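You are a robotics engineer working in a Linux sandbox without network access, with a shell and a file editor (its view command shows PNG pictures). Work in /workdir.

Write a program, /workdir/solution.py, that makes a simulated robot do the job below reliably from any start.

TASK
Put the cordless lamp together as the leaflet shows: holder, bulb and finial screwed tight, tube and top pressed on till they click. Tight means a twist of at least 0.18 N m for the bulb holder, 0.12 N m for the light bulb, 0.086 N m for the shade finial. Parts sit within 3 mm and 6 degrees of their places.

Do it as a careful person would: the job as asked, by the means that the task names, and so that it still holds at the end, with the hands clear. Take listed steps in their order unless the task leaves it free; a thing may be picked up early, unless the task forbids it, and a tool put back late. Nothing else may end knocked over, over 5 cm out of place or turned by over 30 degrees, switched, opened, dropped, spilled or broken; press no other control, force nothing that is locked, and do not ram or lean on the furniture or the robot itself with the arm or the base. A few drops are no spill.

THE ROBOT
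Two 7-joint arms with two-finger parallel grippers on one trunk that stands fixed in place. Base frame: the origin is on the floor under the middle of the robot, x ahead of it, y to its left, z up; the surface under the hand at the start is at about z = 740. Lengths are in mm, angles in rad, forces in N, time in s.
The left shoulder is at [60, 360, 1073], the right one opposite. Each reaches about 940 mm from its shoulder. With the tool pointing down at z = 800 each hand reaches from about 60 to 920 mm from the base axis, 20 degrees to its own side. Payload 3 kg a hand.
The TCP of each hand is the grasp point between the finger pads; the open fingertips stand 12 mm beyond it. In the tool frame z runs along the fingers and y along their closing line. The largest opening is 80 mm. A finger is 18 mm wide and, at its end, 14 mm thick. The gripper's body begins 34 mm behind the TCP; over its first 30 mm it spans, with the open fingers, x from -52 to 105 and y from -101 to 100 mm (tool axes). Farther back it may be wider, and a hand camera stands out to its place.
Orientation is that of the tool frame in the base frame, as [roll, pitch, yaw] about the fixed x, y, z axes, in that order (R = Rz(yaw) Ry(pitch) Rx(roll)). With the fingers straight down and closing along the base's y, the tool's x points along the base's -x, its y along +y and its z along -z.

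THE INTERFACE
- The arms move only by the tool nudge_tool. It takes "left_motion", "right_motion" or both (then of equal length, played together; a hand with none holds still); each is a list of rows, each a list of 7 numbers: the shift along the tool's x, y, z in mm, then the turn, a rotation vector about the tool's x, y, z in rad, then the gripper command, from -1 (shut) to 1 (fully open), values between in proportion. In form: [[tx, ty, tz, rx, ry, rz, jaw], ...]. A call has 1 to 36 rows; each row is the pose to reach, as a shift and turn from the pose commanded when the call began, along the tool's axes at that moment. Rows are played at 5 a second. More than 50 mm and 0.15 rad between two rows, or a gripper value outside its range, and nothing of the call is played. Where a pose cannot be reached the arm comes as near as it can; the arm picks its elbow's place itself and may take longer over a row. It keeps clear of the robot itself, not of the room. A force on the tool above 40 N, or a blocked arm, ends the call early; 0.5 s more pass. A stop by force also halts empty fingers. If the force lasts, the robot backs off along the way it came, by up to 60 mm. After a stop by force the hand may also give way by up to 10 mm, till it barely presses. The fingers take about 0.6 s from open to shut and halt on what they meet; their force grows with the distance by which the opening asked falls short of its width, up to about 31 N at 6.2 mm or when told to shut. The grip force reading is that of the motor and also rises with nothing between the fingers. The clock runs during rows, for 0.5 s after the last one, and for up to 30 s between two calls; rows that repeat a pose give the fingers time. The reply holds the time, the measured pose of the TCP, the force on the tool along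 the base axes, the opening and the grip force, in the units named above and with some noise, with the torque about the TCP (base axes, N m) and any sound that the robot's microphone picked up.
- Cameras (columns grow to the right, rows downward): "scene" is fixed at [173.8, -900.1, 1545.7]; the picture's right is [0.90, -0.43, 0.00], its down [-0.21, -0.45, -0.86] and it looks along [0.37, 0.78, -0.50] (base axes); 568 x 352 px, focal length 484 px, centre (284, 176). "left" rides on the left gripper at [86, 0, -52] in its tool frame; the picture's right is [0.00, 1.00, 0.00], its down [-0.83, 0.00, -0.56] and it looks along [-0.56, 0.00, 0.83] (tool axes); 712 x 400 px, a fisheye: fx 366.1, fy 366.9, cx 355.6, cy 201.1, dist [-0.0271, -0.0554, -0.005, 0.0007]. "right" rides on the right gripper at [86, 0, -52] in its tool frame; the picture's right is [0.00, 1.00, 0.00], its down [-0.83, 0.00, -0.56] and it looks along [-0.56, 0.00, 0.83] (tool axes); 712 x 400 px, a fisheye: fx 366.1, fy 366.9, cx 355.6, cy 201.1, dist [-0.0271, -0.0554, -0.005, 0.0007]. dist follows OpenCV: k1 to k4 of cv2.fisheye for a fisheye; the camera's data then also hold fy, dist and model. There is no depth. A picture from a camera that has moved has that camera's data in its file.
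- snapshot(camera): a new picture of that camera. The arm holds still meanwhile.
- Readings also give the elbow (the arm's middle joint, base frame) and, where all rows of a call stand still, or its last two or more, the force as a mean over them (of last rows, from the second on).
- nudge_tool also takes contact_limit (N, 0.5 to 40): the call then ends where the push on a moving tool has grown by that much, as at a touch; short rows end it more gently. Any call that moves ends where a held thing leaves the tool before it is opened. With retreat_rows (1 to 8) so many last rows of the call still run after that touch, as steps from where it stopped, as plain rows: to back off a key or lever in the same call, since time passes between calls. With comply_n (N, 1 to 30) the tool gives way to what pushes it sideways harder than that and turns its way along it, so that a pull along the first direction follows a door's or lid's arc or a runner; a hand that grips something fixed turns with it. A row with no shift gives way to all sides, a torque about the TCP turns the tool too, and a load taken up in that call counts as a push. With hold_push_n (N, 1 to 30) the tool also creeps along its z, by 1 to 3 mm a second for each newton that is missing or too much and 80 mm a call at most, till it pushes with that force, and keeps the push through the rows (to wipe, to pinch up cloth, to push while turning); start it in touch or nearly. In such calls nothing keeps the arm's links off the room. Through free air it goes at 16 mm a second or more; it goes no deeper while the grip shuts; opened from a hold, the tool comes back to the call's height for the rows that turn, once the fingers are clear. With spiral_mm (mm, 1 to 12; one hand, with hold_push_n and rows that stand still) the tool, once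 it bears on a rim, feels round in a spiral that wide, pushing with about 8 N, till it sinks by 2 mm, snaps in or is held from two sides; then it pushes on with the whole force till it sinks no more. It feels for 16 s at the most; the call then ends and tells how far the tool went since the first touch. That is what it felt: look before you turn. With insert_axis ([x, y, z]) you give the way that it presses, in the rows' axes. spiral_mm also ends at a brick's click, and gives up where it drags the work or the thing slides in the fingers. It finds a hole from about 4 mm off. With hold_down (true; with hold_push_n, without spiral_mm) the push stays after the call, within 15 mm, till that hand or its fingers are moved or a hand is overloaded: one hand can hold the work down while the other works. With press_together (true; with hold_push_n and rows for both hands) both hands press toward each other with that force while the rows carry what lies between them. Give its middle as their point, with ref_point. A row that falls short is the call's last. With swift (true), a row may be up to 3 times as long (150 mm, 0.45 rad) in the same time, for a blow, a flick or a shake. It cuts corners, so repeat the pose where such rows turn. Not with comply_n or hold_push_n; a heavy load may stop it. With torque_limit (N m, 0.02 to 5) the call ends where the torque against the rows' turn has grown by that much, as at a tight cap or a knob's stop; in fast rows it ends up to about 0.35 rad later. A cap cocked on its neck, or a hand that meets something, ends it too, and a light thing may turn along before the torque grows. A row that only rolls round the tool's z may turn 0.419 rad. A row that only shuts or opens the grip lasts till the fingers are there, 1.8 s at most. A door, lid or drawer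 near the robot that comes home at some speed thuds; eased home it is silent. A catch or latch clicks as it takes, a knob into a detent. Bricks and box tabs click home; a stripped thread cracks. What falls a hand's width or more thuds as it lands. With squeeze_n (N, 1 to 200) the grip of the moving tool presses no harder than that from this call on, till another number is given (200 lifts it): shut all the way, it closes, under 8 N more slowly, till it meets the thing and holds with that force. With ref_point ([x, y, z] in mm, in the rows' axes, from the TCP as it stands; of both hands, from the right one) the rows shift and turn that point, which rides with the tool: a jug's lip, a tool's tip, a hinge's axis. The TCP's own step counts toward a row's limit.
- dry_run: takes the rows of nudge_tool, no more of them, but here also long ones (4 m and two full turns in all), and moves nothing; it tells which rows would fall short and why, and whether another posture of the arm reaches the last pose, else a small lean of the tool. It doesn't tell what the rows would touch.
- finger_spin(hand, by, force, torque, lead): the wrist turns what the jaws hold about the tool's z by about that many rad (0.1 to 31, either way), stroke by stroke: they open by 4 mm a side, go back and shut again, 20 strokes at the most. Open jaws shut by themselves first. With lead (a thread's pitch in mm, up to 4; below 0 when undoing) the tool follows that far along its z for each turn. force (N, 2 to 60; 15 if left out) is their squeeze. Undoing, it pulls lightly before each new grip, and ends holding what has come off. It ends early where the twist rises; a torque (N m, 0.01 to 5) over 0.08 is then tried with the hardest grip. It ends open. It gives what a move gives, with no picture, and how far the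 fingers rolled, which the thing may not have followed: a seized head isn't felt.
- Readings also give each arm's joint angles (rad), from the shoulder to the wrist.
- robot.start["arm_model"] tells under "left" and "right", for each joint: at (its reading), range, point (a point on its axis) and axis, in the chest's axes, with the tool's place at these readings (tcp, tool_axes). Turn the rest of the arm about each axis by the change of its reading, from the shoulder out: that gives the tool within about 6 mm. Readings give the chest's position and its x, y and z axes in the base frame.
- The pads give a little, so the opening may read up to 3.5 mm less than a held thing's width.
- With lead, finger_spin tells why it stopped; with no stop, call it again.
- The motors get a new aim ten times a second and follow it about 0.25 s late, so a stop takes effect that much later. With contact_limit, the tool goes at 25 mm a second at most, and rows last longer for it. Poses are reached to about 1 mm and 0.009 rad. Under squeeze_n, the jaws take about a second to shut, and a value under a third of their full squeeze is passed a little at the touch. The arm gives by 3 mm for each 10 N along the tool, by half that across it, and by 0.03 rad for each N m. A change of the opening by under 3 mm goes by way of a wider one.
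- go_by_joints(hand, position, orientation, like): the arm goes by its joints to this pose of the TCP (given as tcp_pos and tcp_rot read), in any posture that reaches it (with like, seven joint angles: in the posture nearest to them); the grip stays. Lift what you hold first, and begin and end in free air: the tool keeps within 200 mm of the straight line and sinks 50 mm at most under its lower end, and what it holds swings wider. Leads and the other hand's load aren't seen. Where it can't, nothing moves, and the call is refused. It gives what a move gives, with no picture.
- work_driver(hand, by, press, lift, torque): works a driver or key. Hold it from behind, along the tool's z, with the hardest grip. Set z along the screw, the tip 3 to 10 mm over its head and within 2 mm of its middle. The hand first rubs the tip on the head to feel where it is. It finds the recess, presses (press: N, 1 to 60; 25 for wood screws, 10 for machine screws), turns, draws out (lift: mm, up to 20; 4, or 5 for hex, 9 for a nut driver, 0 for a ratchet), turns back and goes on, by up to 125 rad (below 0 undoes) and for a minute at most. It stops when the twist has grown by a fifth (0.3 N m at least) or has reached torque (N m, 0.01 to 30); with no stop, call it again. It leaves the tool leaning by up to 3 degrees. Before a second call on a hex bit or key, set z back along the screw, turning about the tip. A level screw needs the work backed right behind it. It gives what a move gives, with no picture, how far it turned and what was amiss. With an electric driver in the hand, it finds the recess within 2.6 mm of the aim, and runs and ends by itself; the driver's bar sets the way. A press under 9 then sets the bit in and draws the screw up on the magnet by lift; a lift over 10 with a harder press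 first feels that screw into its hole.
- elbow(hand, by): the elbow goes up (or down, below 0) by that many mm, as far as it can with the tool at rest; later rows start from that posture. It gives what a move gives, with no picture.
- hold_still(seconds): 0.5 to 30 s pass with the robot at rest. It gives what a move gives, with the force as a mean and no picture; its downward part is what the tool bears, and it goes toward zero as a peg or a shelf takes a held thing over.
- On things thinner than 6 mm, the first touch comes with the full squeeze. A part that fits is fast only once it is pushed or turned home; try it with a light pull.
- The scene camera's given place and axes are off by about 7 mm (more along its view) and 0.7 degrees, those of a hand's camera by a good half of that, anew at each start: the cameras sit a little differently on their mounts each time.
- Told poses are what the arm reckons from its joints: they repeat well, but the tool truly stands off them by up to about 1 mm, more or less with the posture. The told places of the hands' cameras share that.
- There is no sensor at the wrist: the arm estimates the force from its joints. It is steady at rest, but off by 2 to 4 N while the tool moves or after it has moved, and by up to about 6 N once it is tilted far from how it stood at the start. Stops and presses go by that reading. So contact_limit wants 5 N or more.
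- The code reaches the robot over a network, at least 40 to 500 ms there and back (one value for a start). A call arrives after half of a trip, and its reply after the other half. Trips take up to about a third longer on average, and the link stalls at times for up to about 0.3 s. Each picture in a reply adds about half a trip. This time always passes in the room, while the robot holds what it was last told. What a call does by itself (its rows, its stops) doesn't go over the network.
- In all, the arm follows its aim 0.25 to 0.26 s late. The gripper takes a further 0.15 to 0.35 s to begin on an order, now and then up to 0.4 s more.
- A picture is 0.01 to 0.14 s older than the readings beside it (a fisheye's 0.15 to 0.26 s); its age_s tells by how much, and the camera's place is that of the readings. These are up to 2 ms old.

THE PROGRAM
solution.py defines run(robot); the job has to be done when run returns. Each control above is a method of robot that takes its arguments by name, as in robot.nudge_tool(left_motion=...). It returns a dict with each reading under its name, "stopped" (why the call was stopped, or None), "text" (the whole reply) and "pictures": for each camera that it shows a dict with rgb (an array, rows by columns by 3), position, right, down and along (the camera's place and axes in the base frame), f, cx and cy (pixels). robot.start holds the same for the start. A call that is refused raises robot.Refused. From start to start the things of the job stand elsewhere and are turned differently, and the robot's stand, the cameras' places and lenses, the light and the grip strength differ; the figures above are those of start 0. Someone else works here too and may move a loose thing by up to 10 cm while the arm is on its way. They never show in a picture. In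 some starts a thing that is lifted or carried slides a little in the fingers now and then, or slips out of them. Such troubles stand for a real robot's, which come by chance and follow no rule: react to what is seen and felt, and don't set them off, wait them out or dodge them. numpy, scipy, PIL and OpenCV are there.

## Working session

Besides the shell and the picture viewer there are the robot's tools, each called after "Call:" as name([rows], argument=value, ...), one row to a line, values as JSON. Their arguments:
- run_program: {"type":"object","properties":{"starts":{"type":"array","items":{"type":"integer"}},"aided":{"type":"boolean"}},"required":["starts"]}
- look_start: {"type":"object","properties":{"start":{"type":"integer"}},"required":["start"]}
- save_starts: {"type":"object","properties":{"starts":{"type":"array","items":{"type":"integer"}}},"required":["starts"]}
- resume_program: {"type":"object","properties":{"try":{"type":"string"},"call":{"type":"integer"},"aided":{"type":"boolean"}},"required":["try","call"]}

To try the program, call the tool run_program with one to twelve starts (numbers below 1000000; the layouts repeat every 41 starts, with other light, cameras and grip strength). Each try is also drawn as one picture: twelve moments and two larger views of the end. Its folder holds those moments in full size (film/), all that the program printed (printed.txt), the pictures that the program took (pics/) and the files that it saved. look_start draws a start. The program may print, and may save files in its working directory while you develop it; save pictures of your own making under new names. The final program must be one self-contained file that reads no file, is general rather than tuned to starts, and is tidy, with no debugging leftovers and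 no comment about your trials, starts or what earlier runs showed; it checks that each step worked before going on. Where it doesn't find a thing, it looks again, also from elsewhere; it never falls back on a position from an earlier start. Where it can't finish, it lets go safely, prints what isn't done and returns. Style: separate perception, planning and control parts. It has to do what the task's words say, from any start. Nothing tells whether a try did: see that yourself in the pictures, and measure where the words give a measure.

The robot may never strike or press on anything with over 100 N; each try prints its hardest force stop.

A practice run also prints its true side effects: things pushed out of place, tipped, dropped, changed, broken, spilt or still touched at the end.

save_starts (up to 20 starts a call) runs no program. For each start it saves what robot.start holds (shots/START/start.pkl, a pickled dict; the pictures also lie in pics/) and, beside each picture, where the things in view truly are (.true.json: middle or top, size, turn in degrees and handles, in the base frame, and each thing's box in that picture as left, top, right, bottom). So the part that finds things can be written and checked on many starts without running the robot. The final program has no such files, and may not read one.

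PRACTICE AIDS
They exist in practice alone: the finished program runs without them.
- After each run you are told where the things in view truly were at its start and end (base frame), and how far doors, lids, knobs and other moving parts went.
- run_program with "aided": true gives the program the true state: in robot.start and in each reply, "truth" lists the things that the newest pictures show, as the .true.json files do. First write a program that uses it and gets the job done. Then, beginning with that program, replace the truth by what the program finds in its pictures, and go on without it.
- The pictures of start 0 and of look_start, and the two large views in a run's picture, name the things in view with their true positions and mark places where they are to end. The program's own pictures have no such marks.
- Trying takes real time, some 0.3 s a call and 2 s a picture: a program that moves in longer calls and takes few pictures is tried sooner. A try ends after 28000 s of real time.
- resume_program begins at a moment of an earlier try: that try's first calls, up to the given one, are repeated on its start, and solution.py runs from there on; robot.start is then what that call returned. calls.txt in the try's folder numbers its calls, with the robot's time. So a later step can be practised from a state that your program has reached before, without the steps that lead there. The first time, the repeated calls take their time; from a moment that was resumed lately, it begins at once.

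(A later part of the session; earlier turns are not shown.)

View /workdir/view/a1024.png

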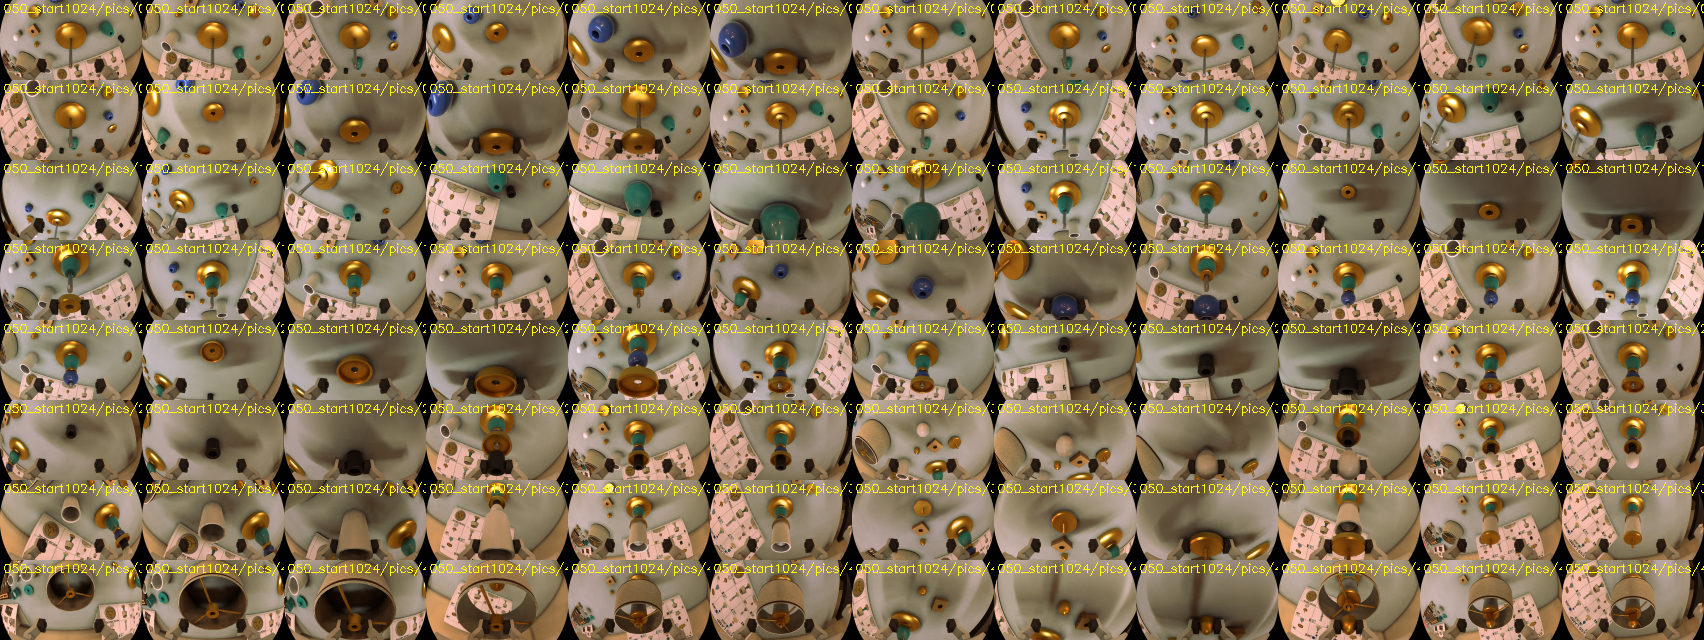

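View /workdir/view/a1029.png

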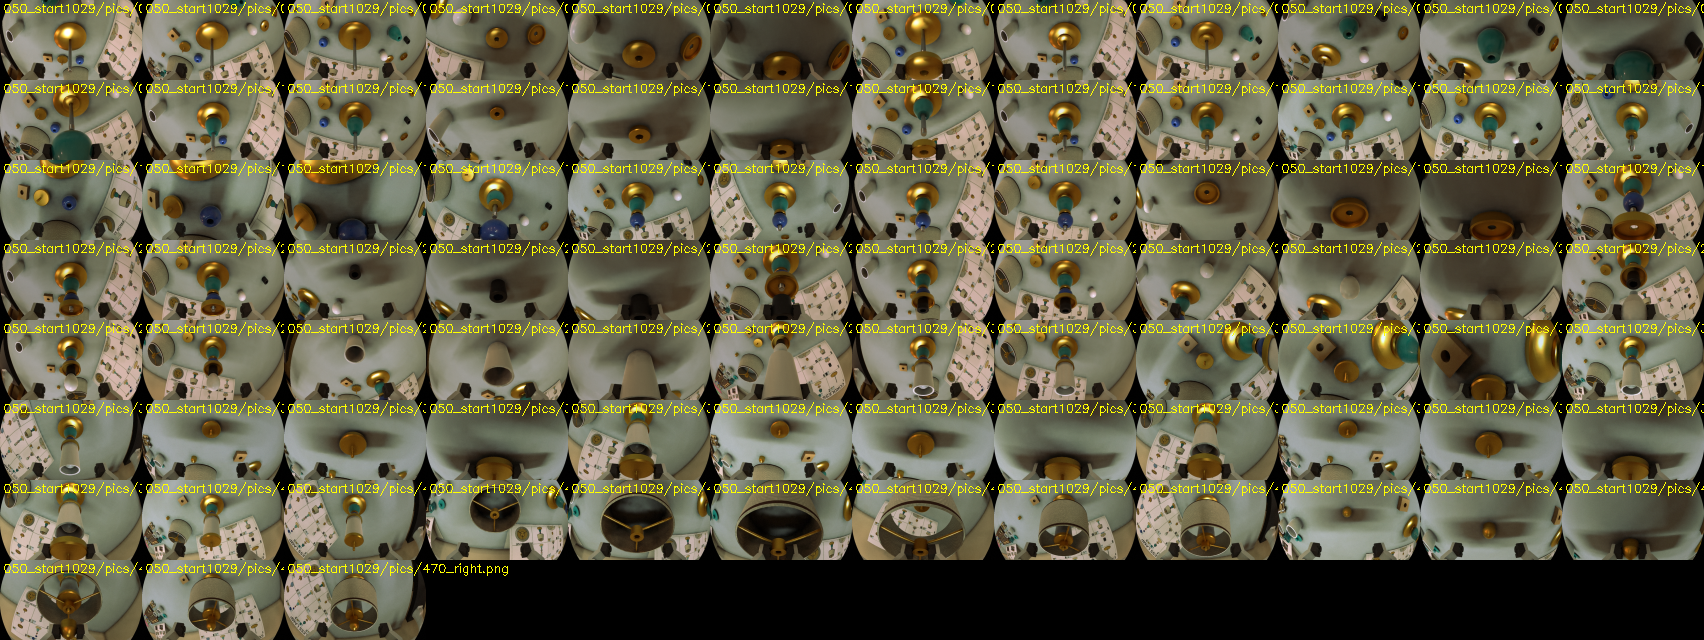

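View /workdir/view/a1034.png

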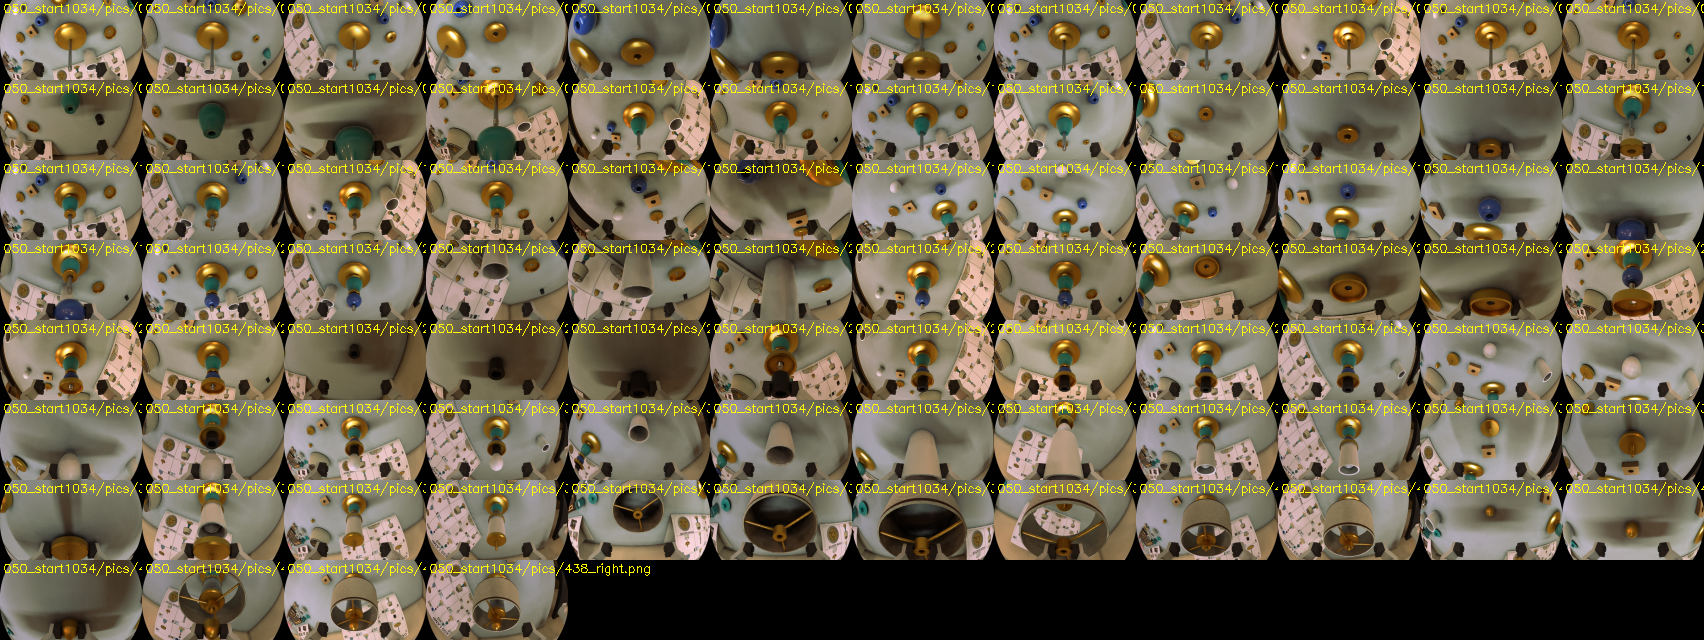

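View /workdir/view/a1030.png

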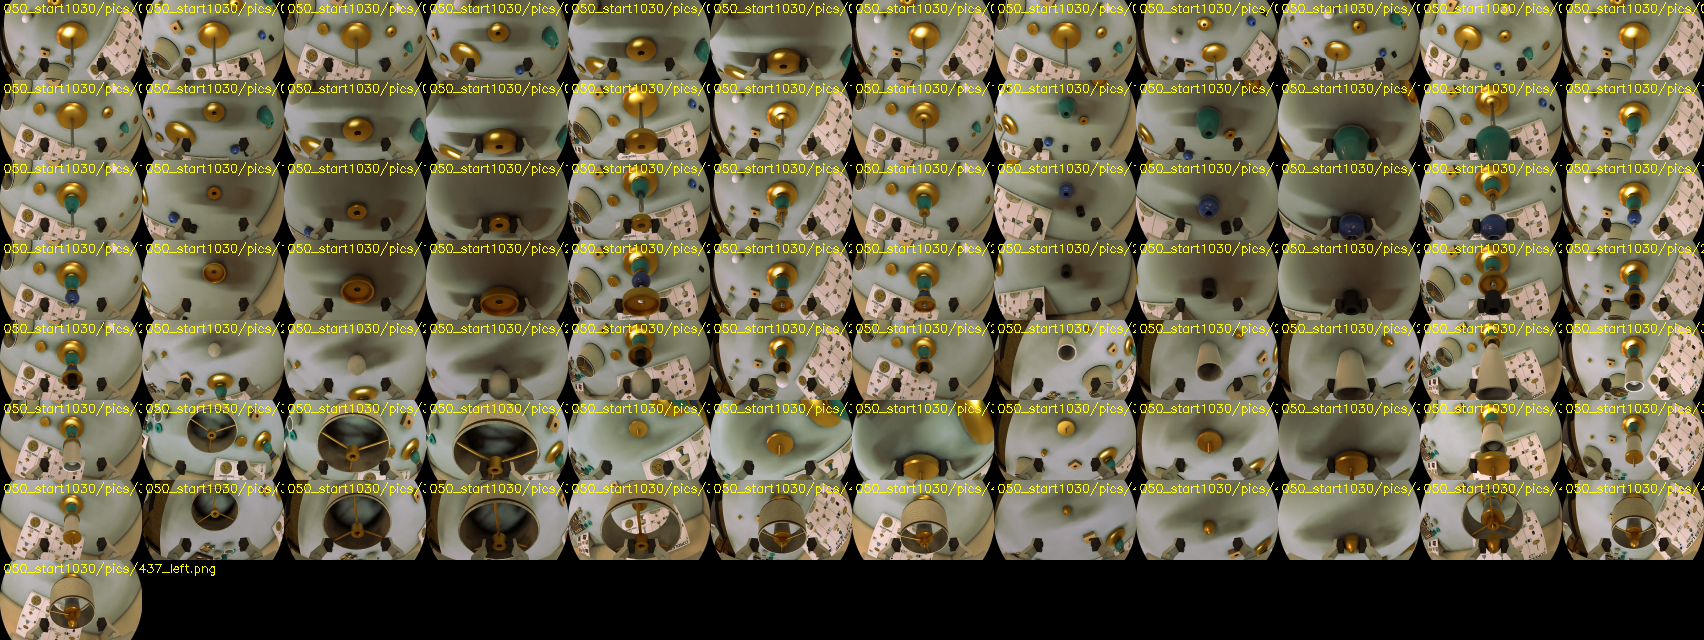

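View /workdir/view/a1027.png

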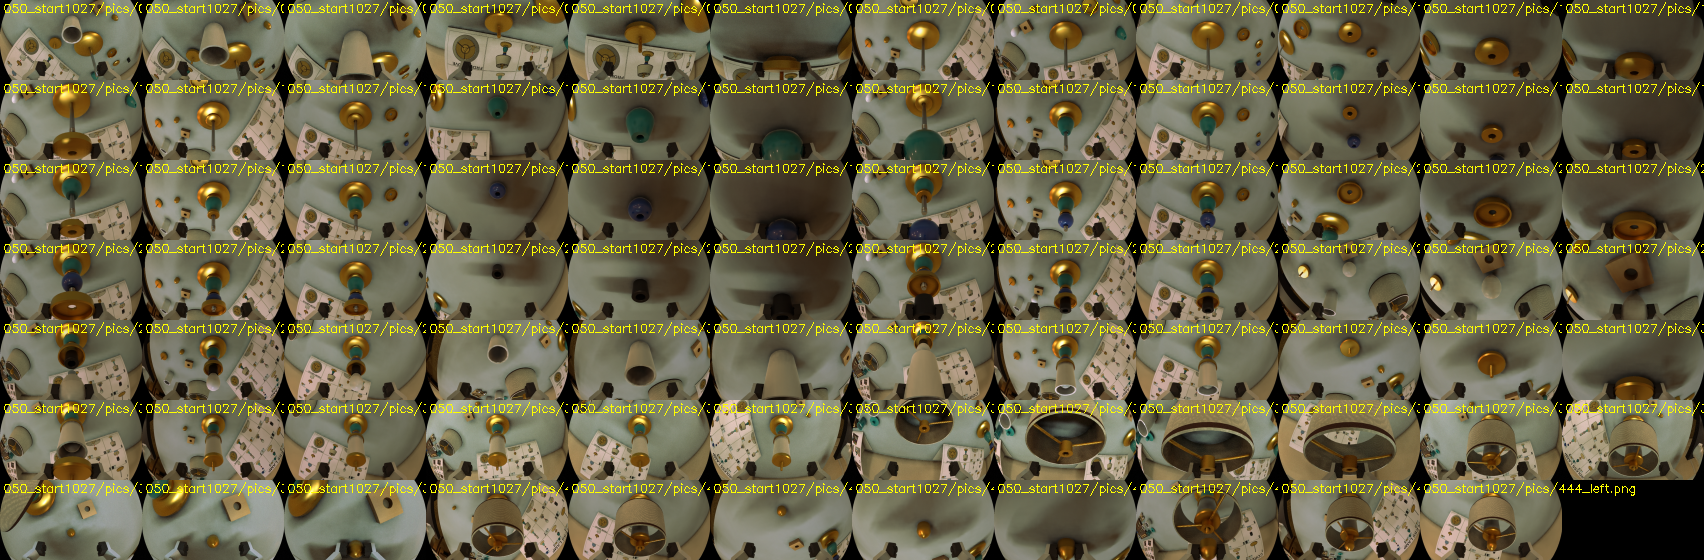

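View /workdir/view/a1026.png

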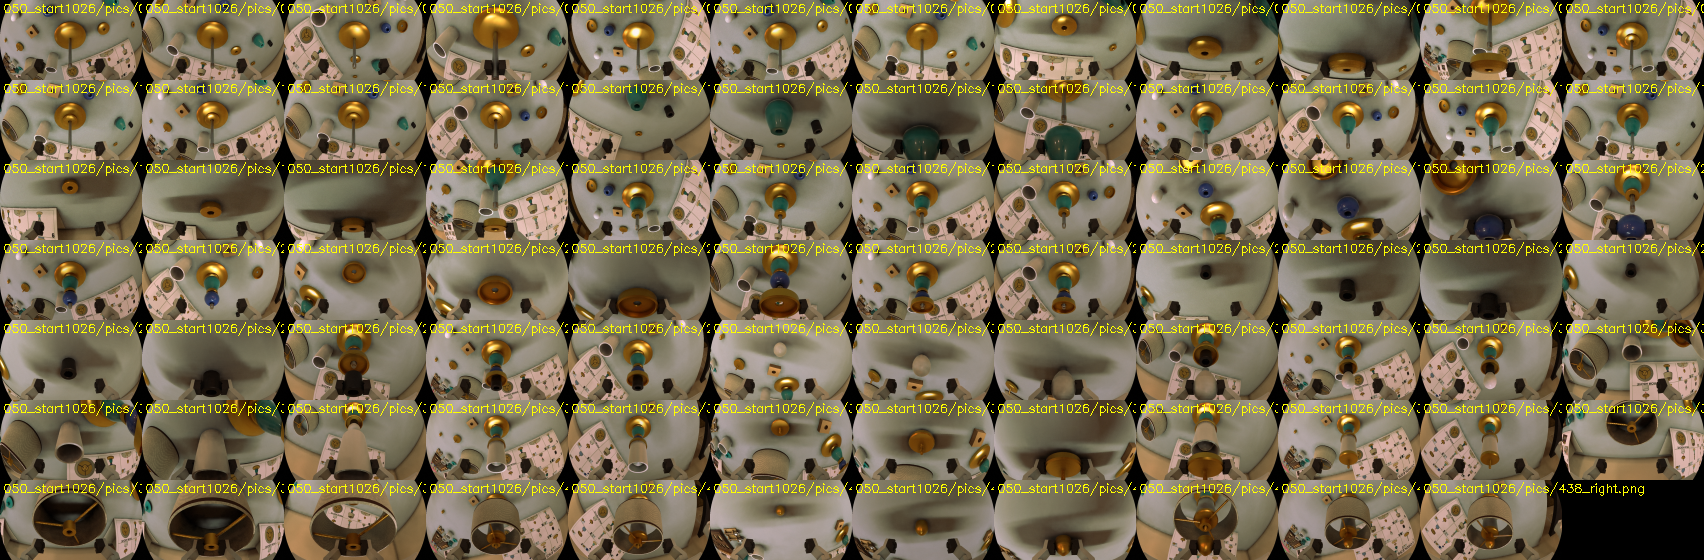

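View /workdir/view/a1028.png

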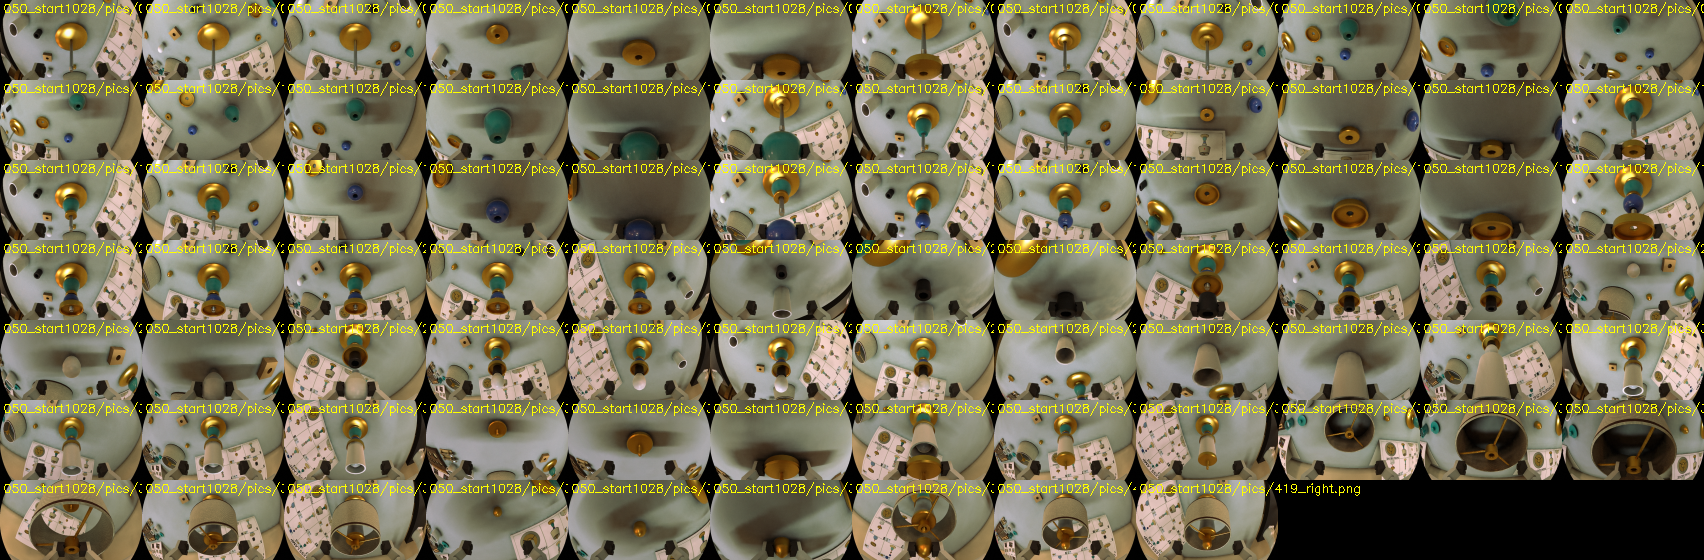

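View /workdir/view/a1031.png

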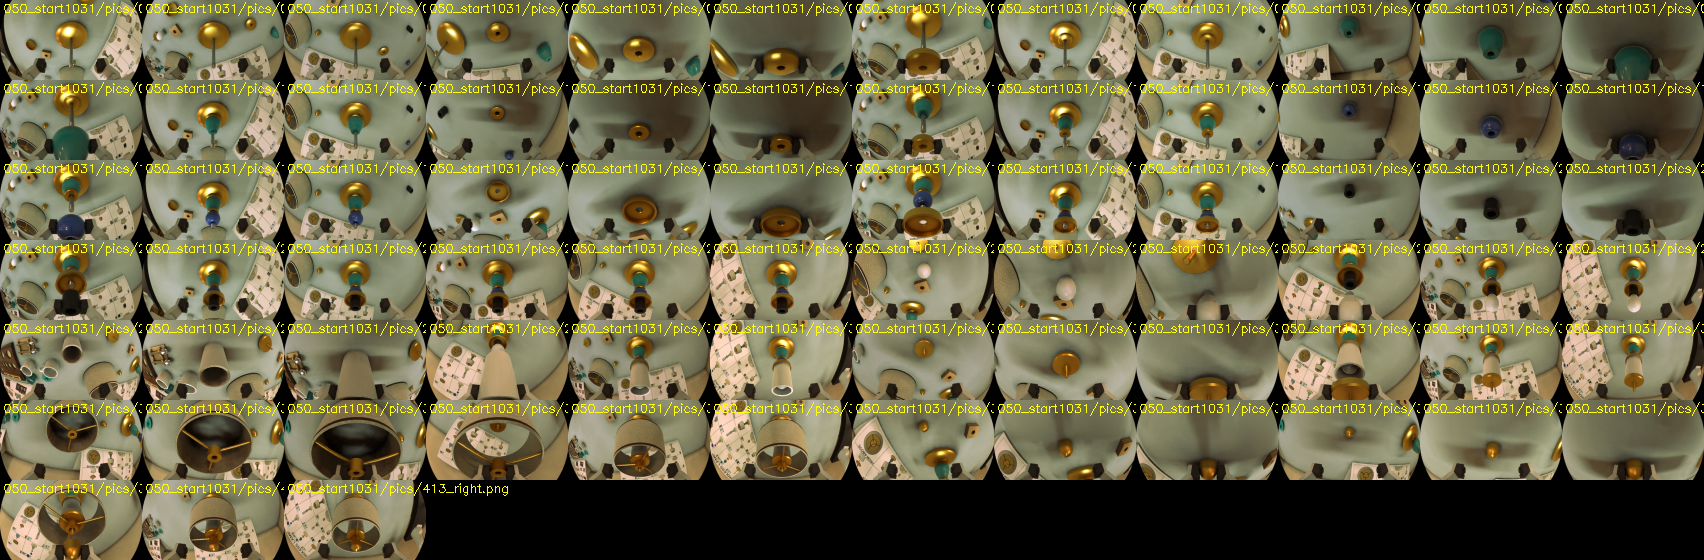

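View /workdir/view/a1033.png

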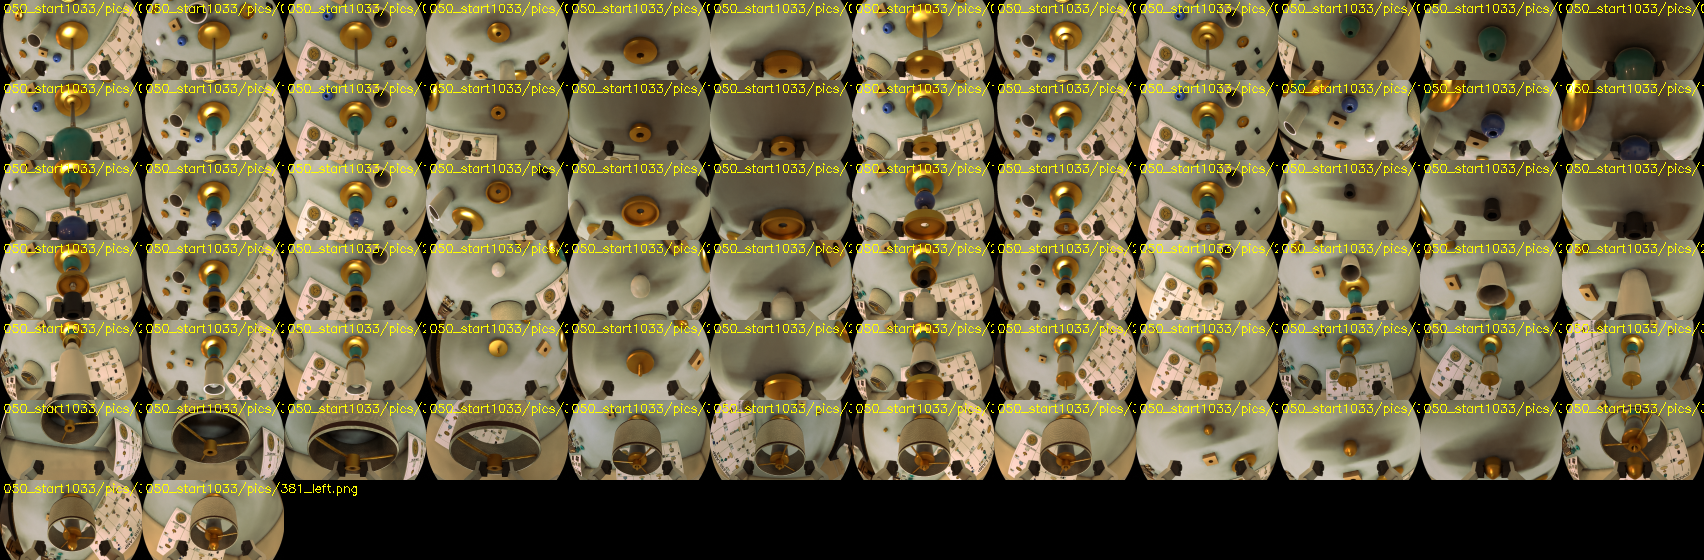

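View /workdir/view/a1035.png

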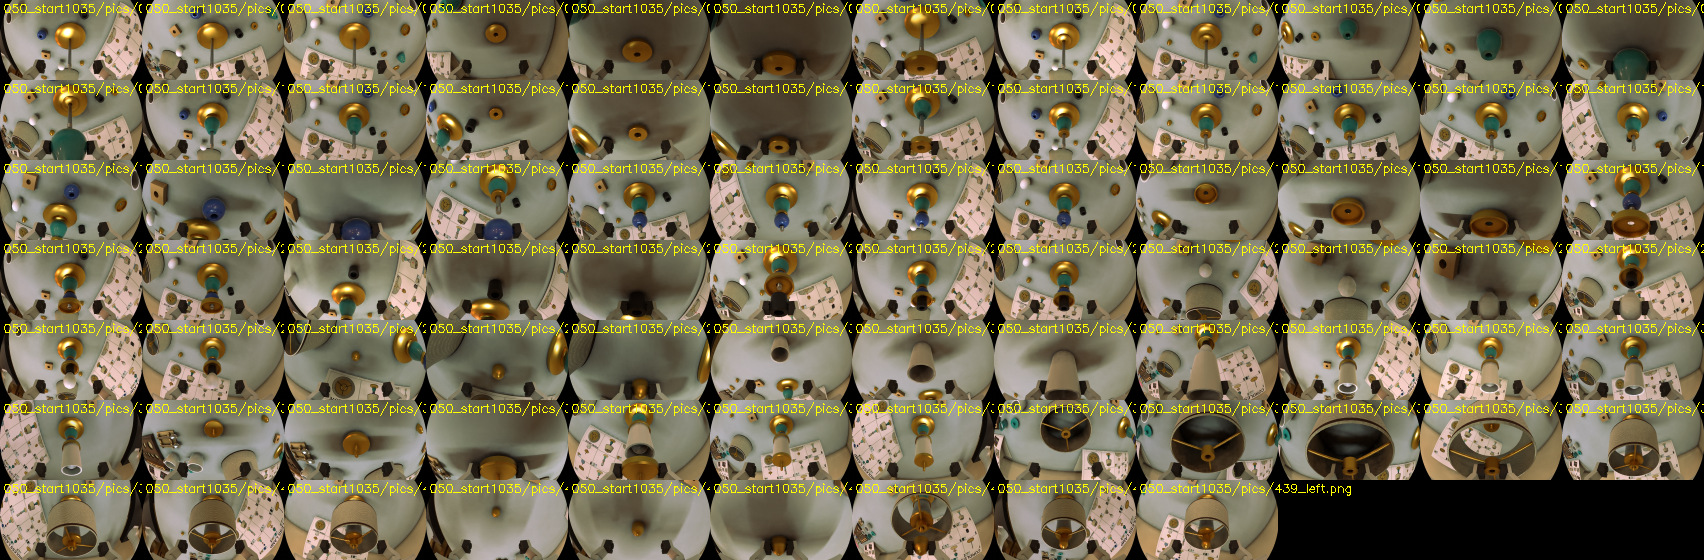

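```bash
cd /workdir; cmp solution.py runs/050_start1024/solution.py && echo identical; grep -nEi "start [0-9]|trial|earlier run|debug|TODO|_Spy|pickle|truth" solution.py; sed -n 1,30p solution.py; grep -n "^# [=-]" solution.py
```

```text
identical
550:    def trial(xy, heading, lean, spans):
557:    finds = [trial(xy, 0.0, 0.0, [11, 11]) for xy in likely_places(pictures, *part.mark, chance)[:4]]
564:            finds += [trial(xy, 0.0, lean, [11, 11]) for xy in places]
568:            best = sorted((trial(*guess, lean, spans) for guess in guesses), key=lambda find: -find.score)[:3]
"""Puts the cordless lamp together with two arms and their hand cameras.

Lengths are in mm, angles in rad, places in the robot's base frame. The file has four parts:
the catalogue of the lamp's parts, perception, planning and control.
"""
import contextlib
import functools
import itertools
from dataclasses import dataclass, field, replace

import cv2
import numpy as np
from scipy import ndimage, optimize, spatial
from scipy.spatial.transform import Rotation

TABLE = 740.0
UP = np.array([0.0, 0.0, 1.0])
SIDES = ("left", "right")


def unit(v):
    return v / (np.linalg.norm(v, axis=-1, keepdims=True) + 1e-12)


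def turned(vector):
    return Rotation.from_rotvec(vector).as_matrix()


def frame_about(axis):
    """Three orthonormal rows, the last of which is the axis."""
43:# ======================================================================================
45:# ======================================================================================
161:# ======================================================================================
163:# ======================================================================================
278:# ---- outlines ------------------------------------------------------------------------
441:# ---- finding parts on the table ------------------------------------------------------
606:# ---- the lamp, and a part in the hand ------------------------------------------------
652:# ---- everything else in the room -----------------------------------------------------
726:# ---- calibration ---------------------------------------------------------------------
780:# ======================================================================================
782:# ======================================================================================
1302:# ======================================================================================
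1304:# ======================================================================================
```

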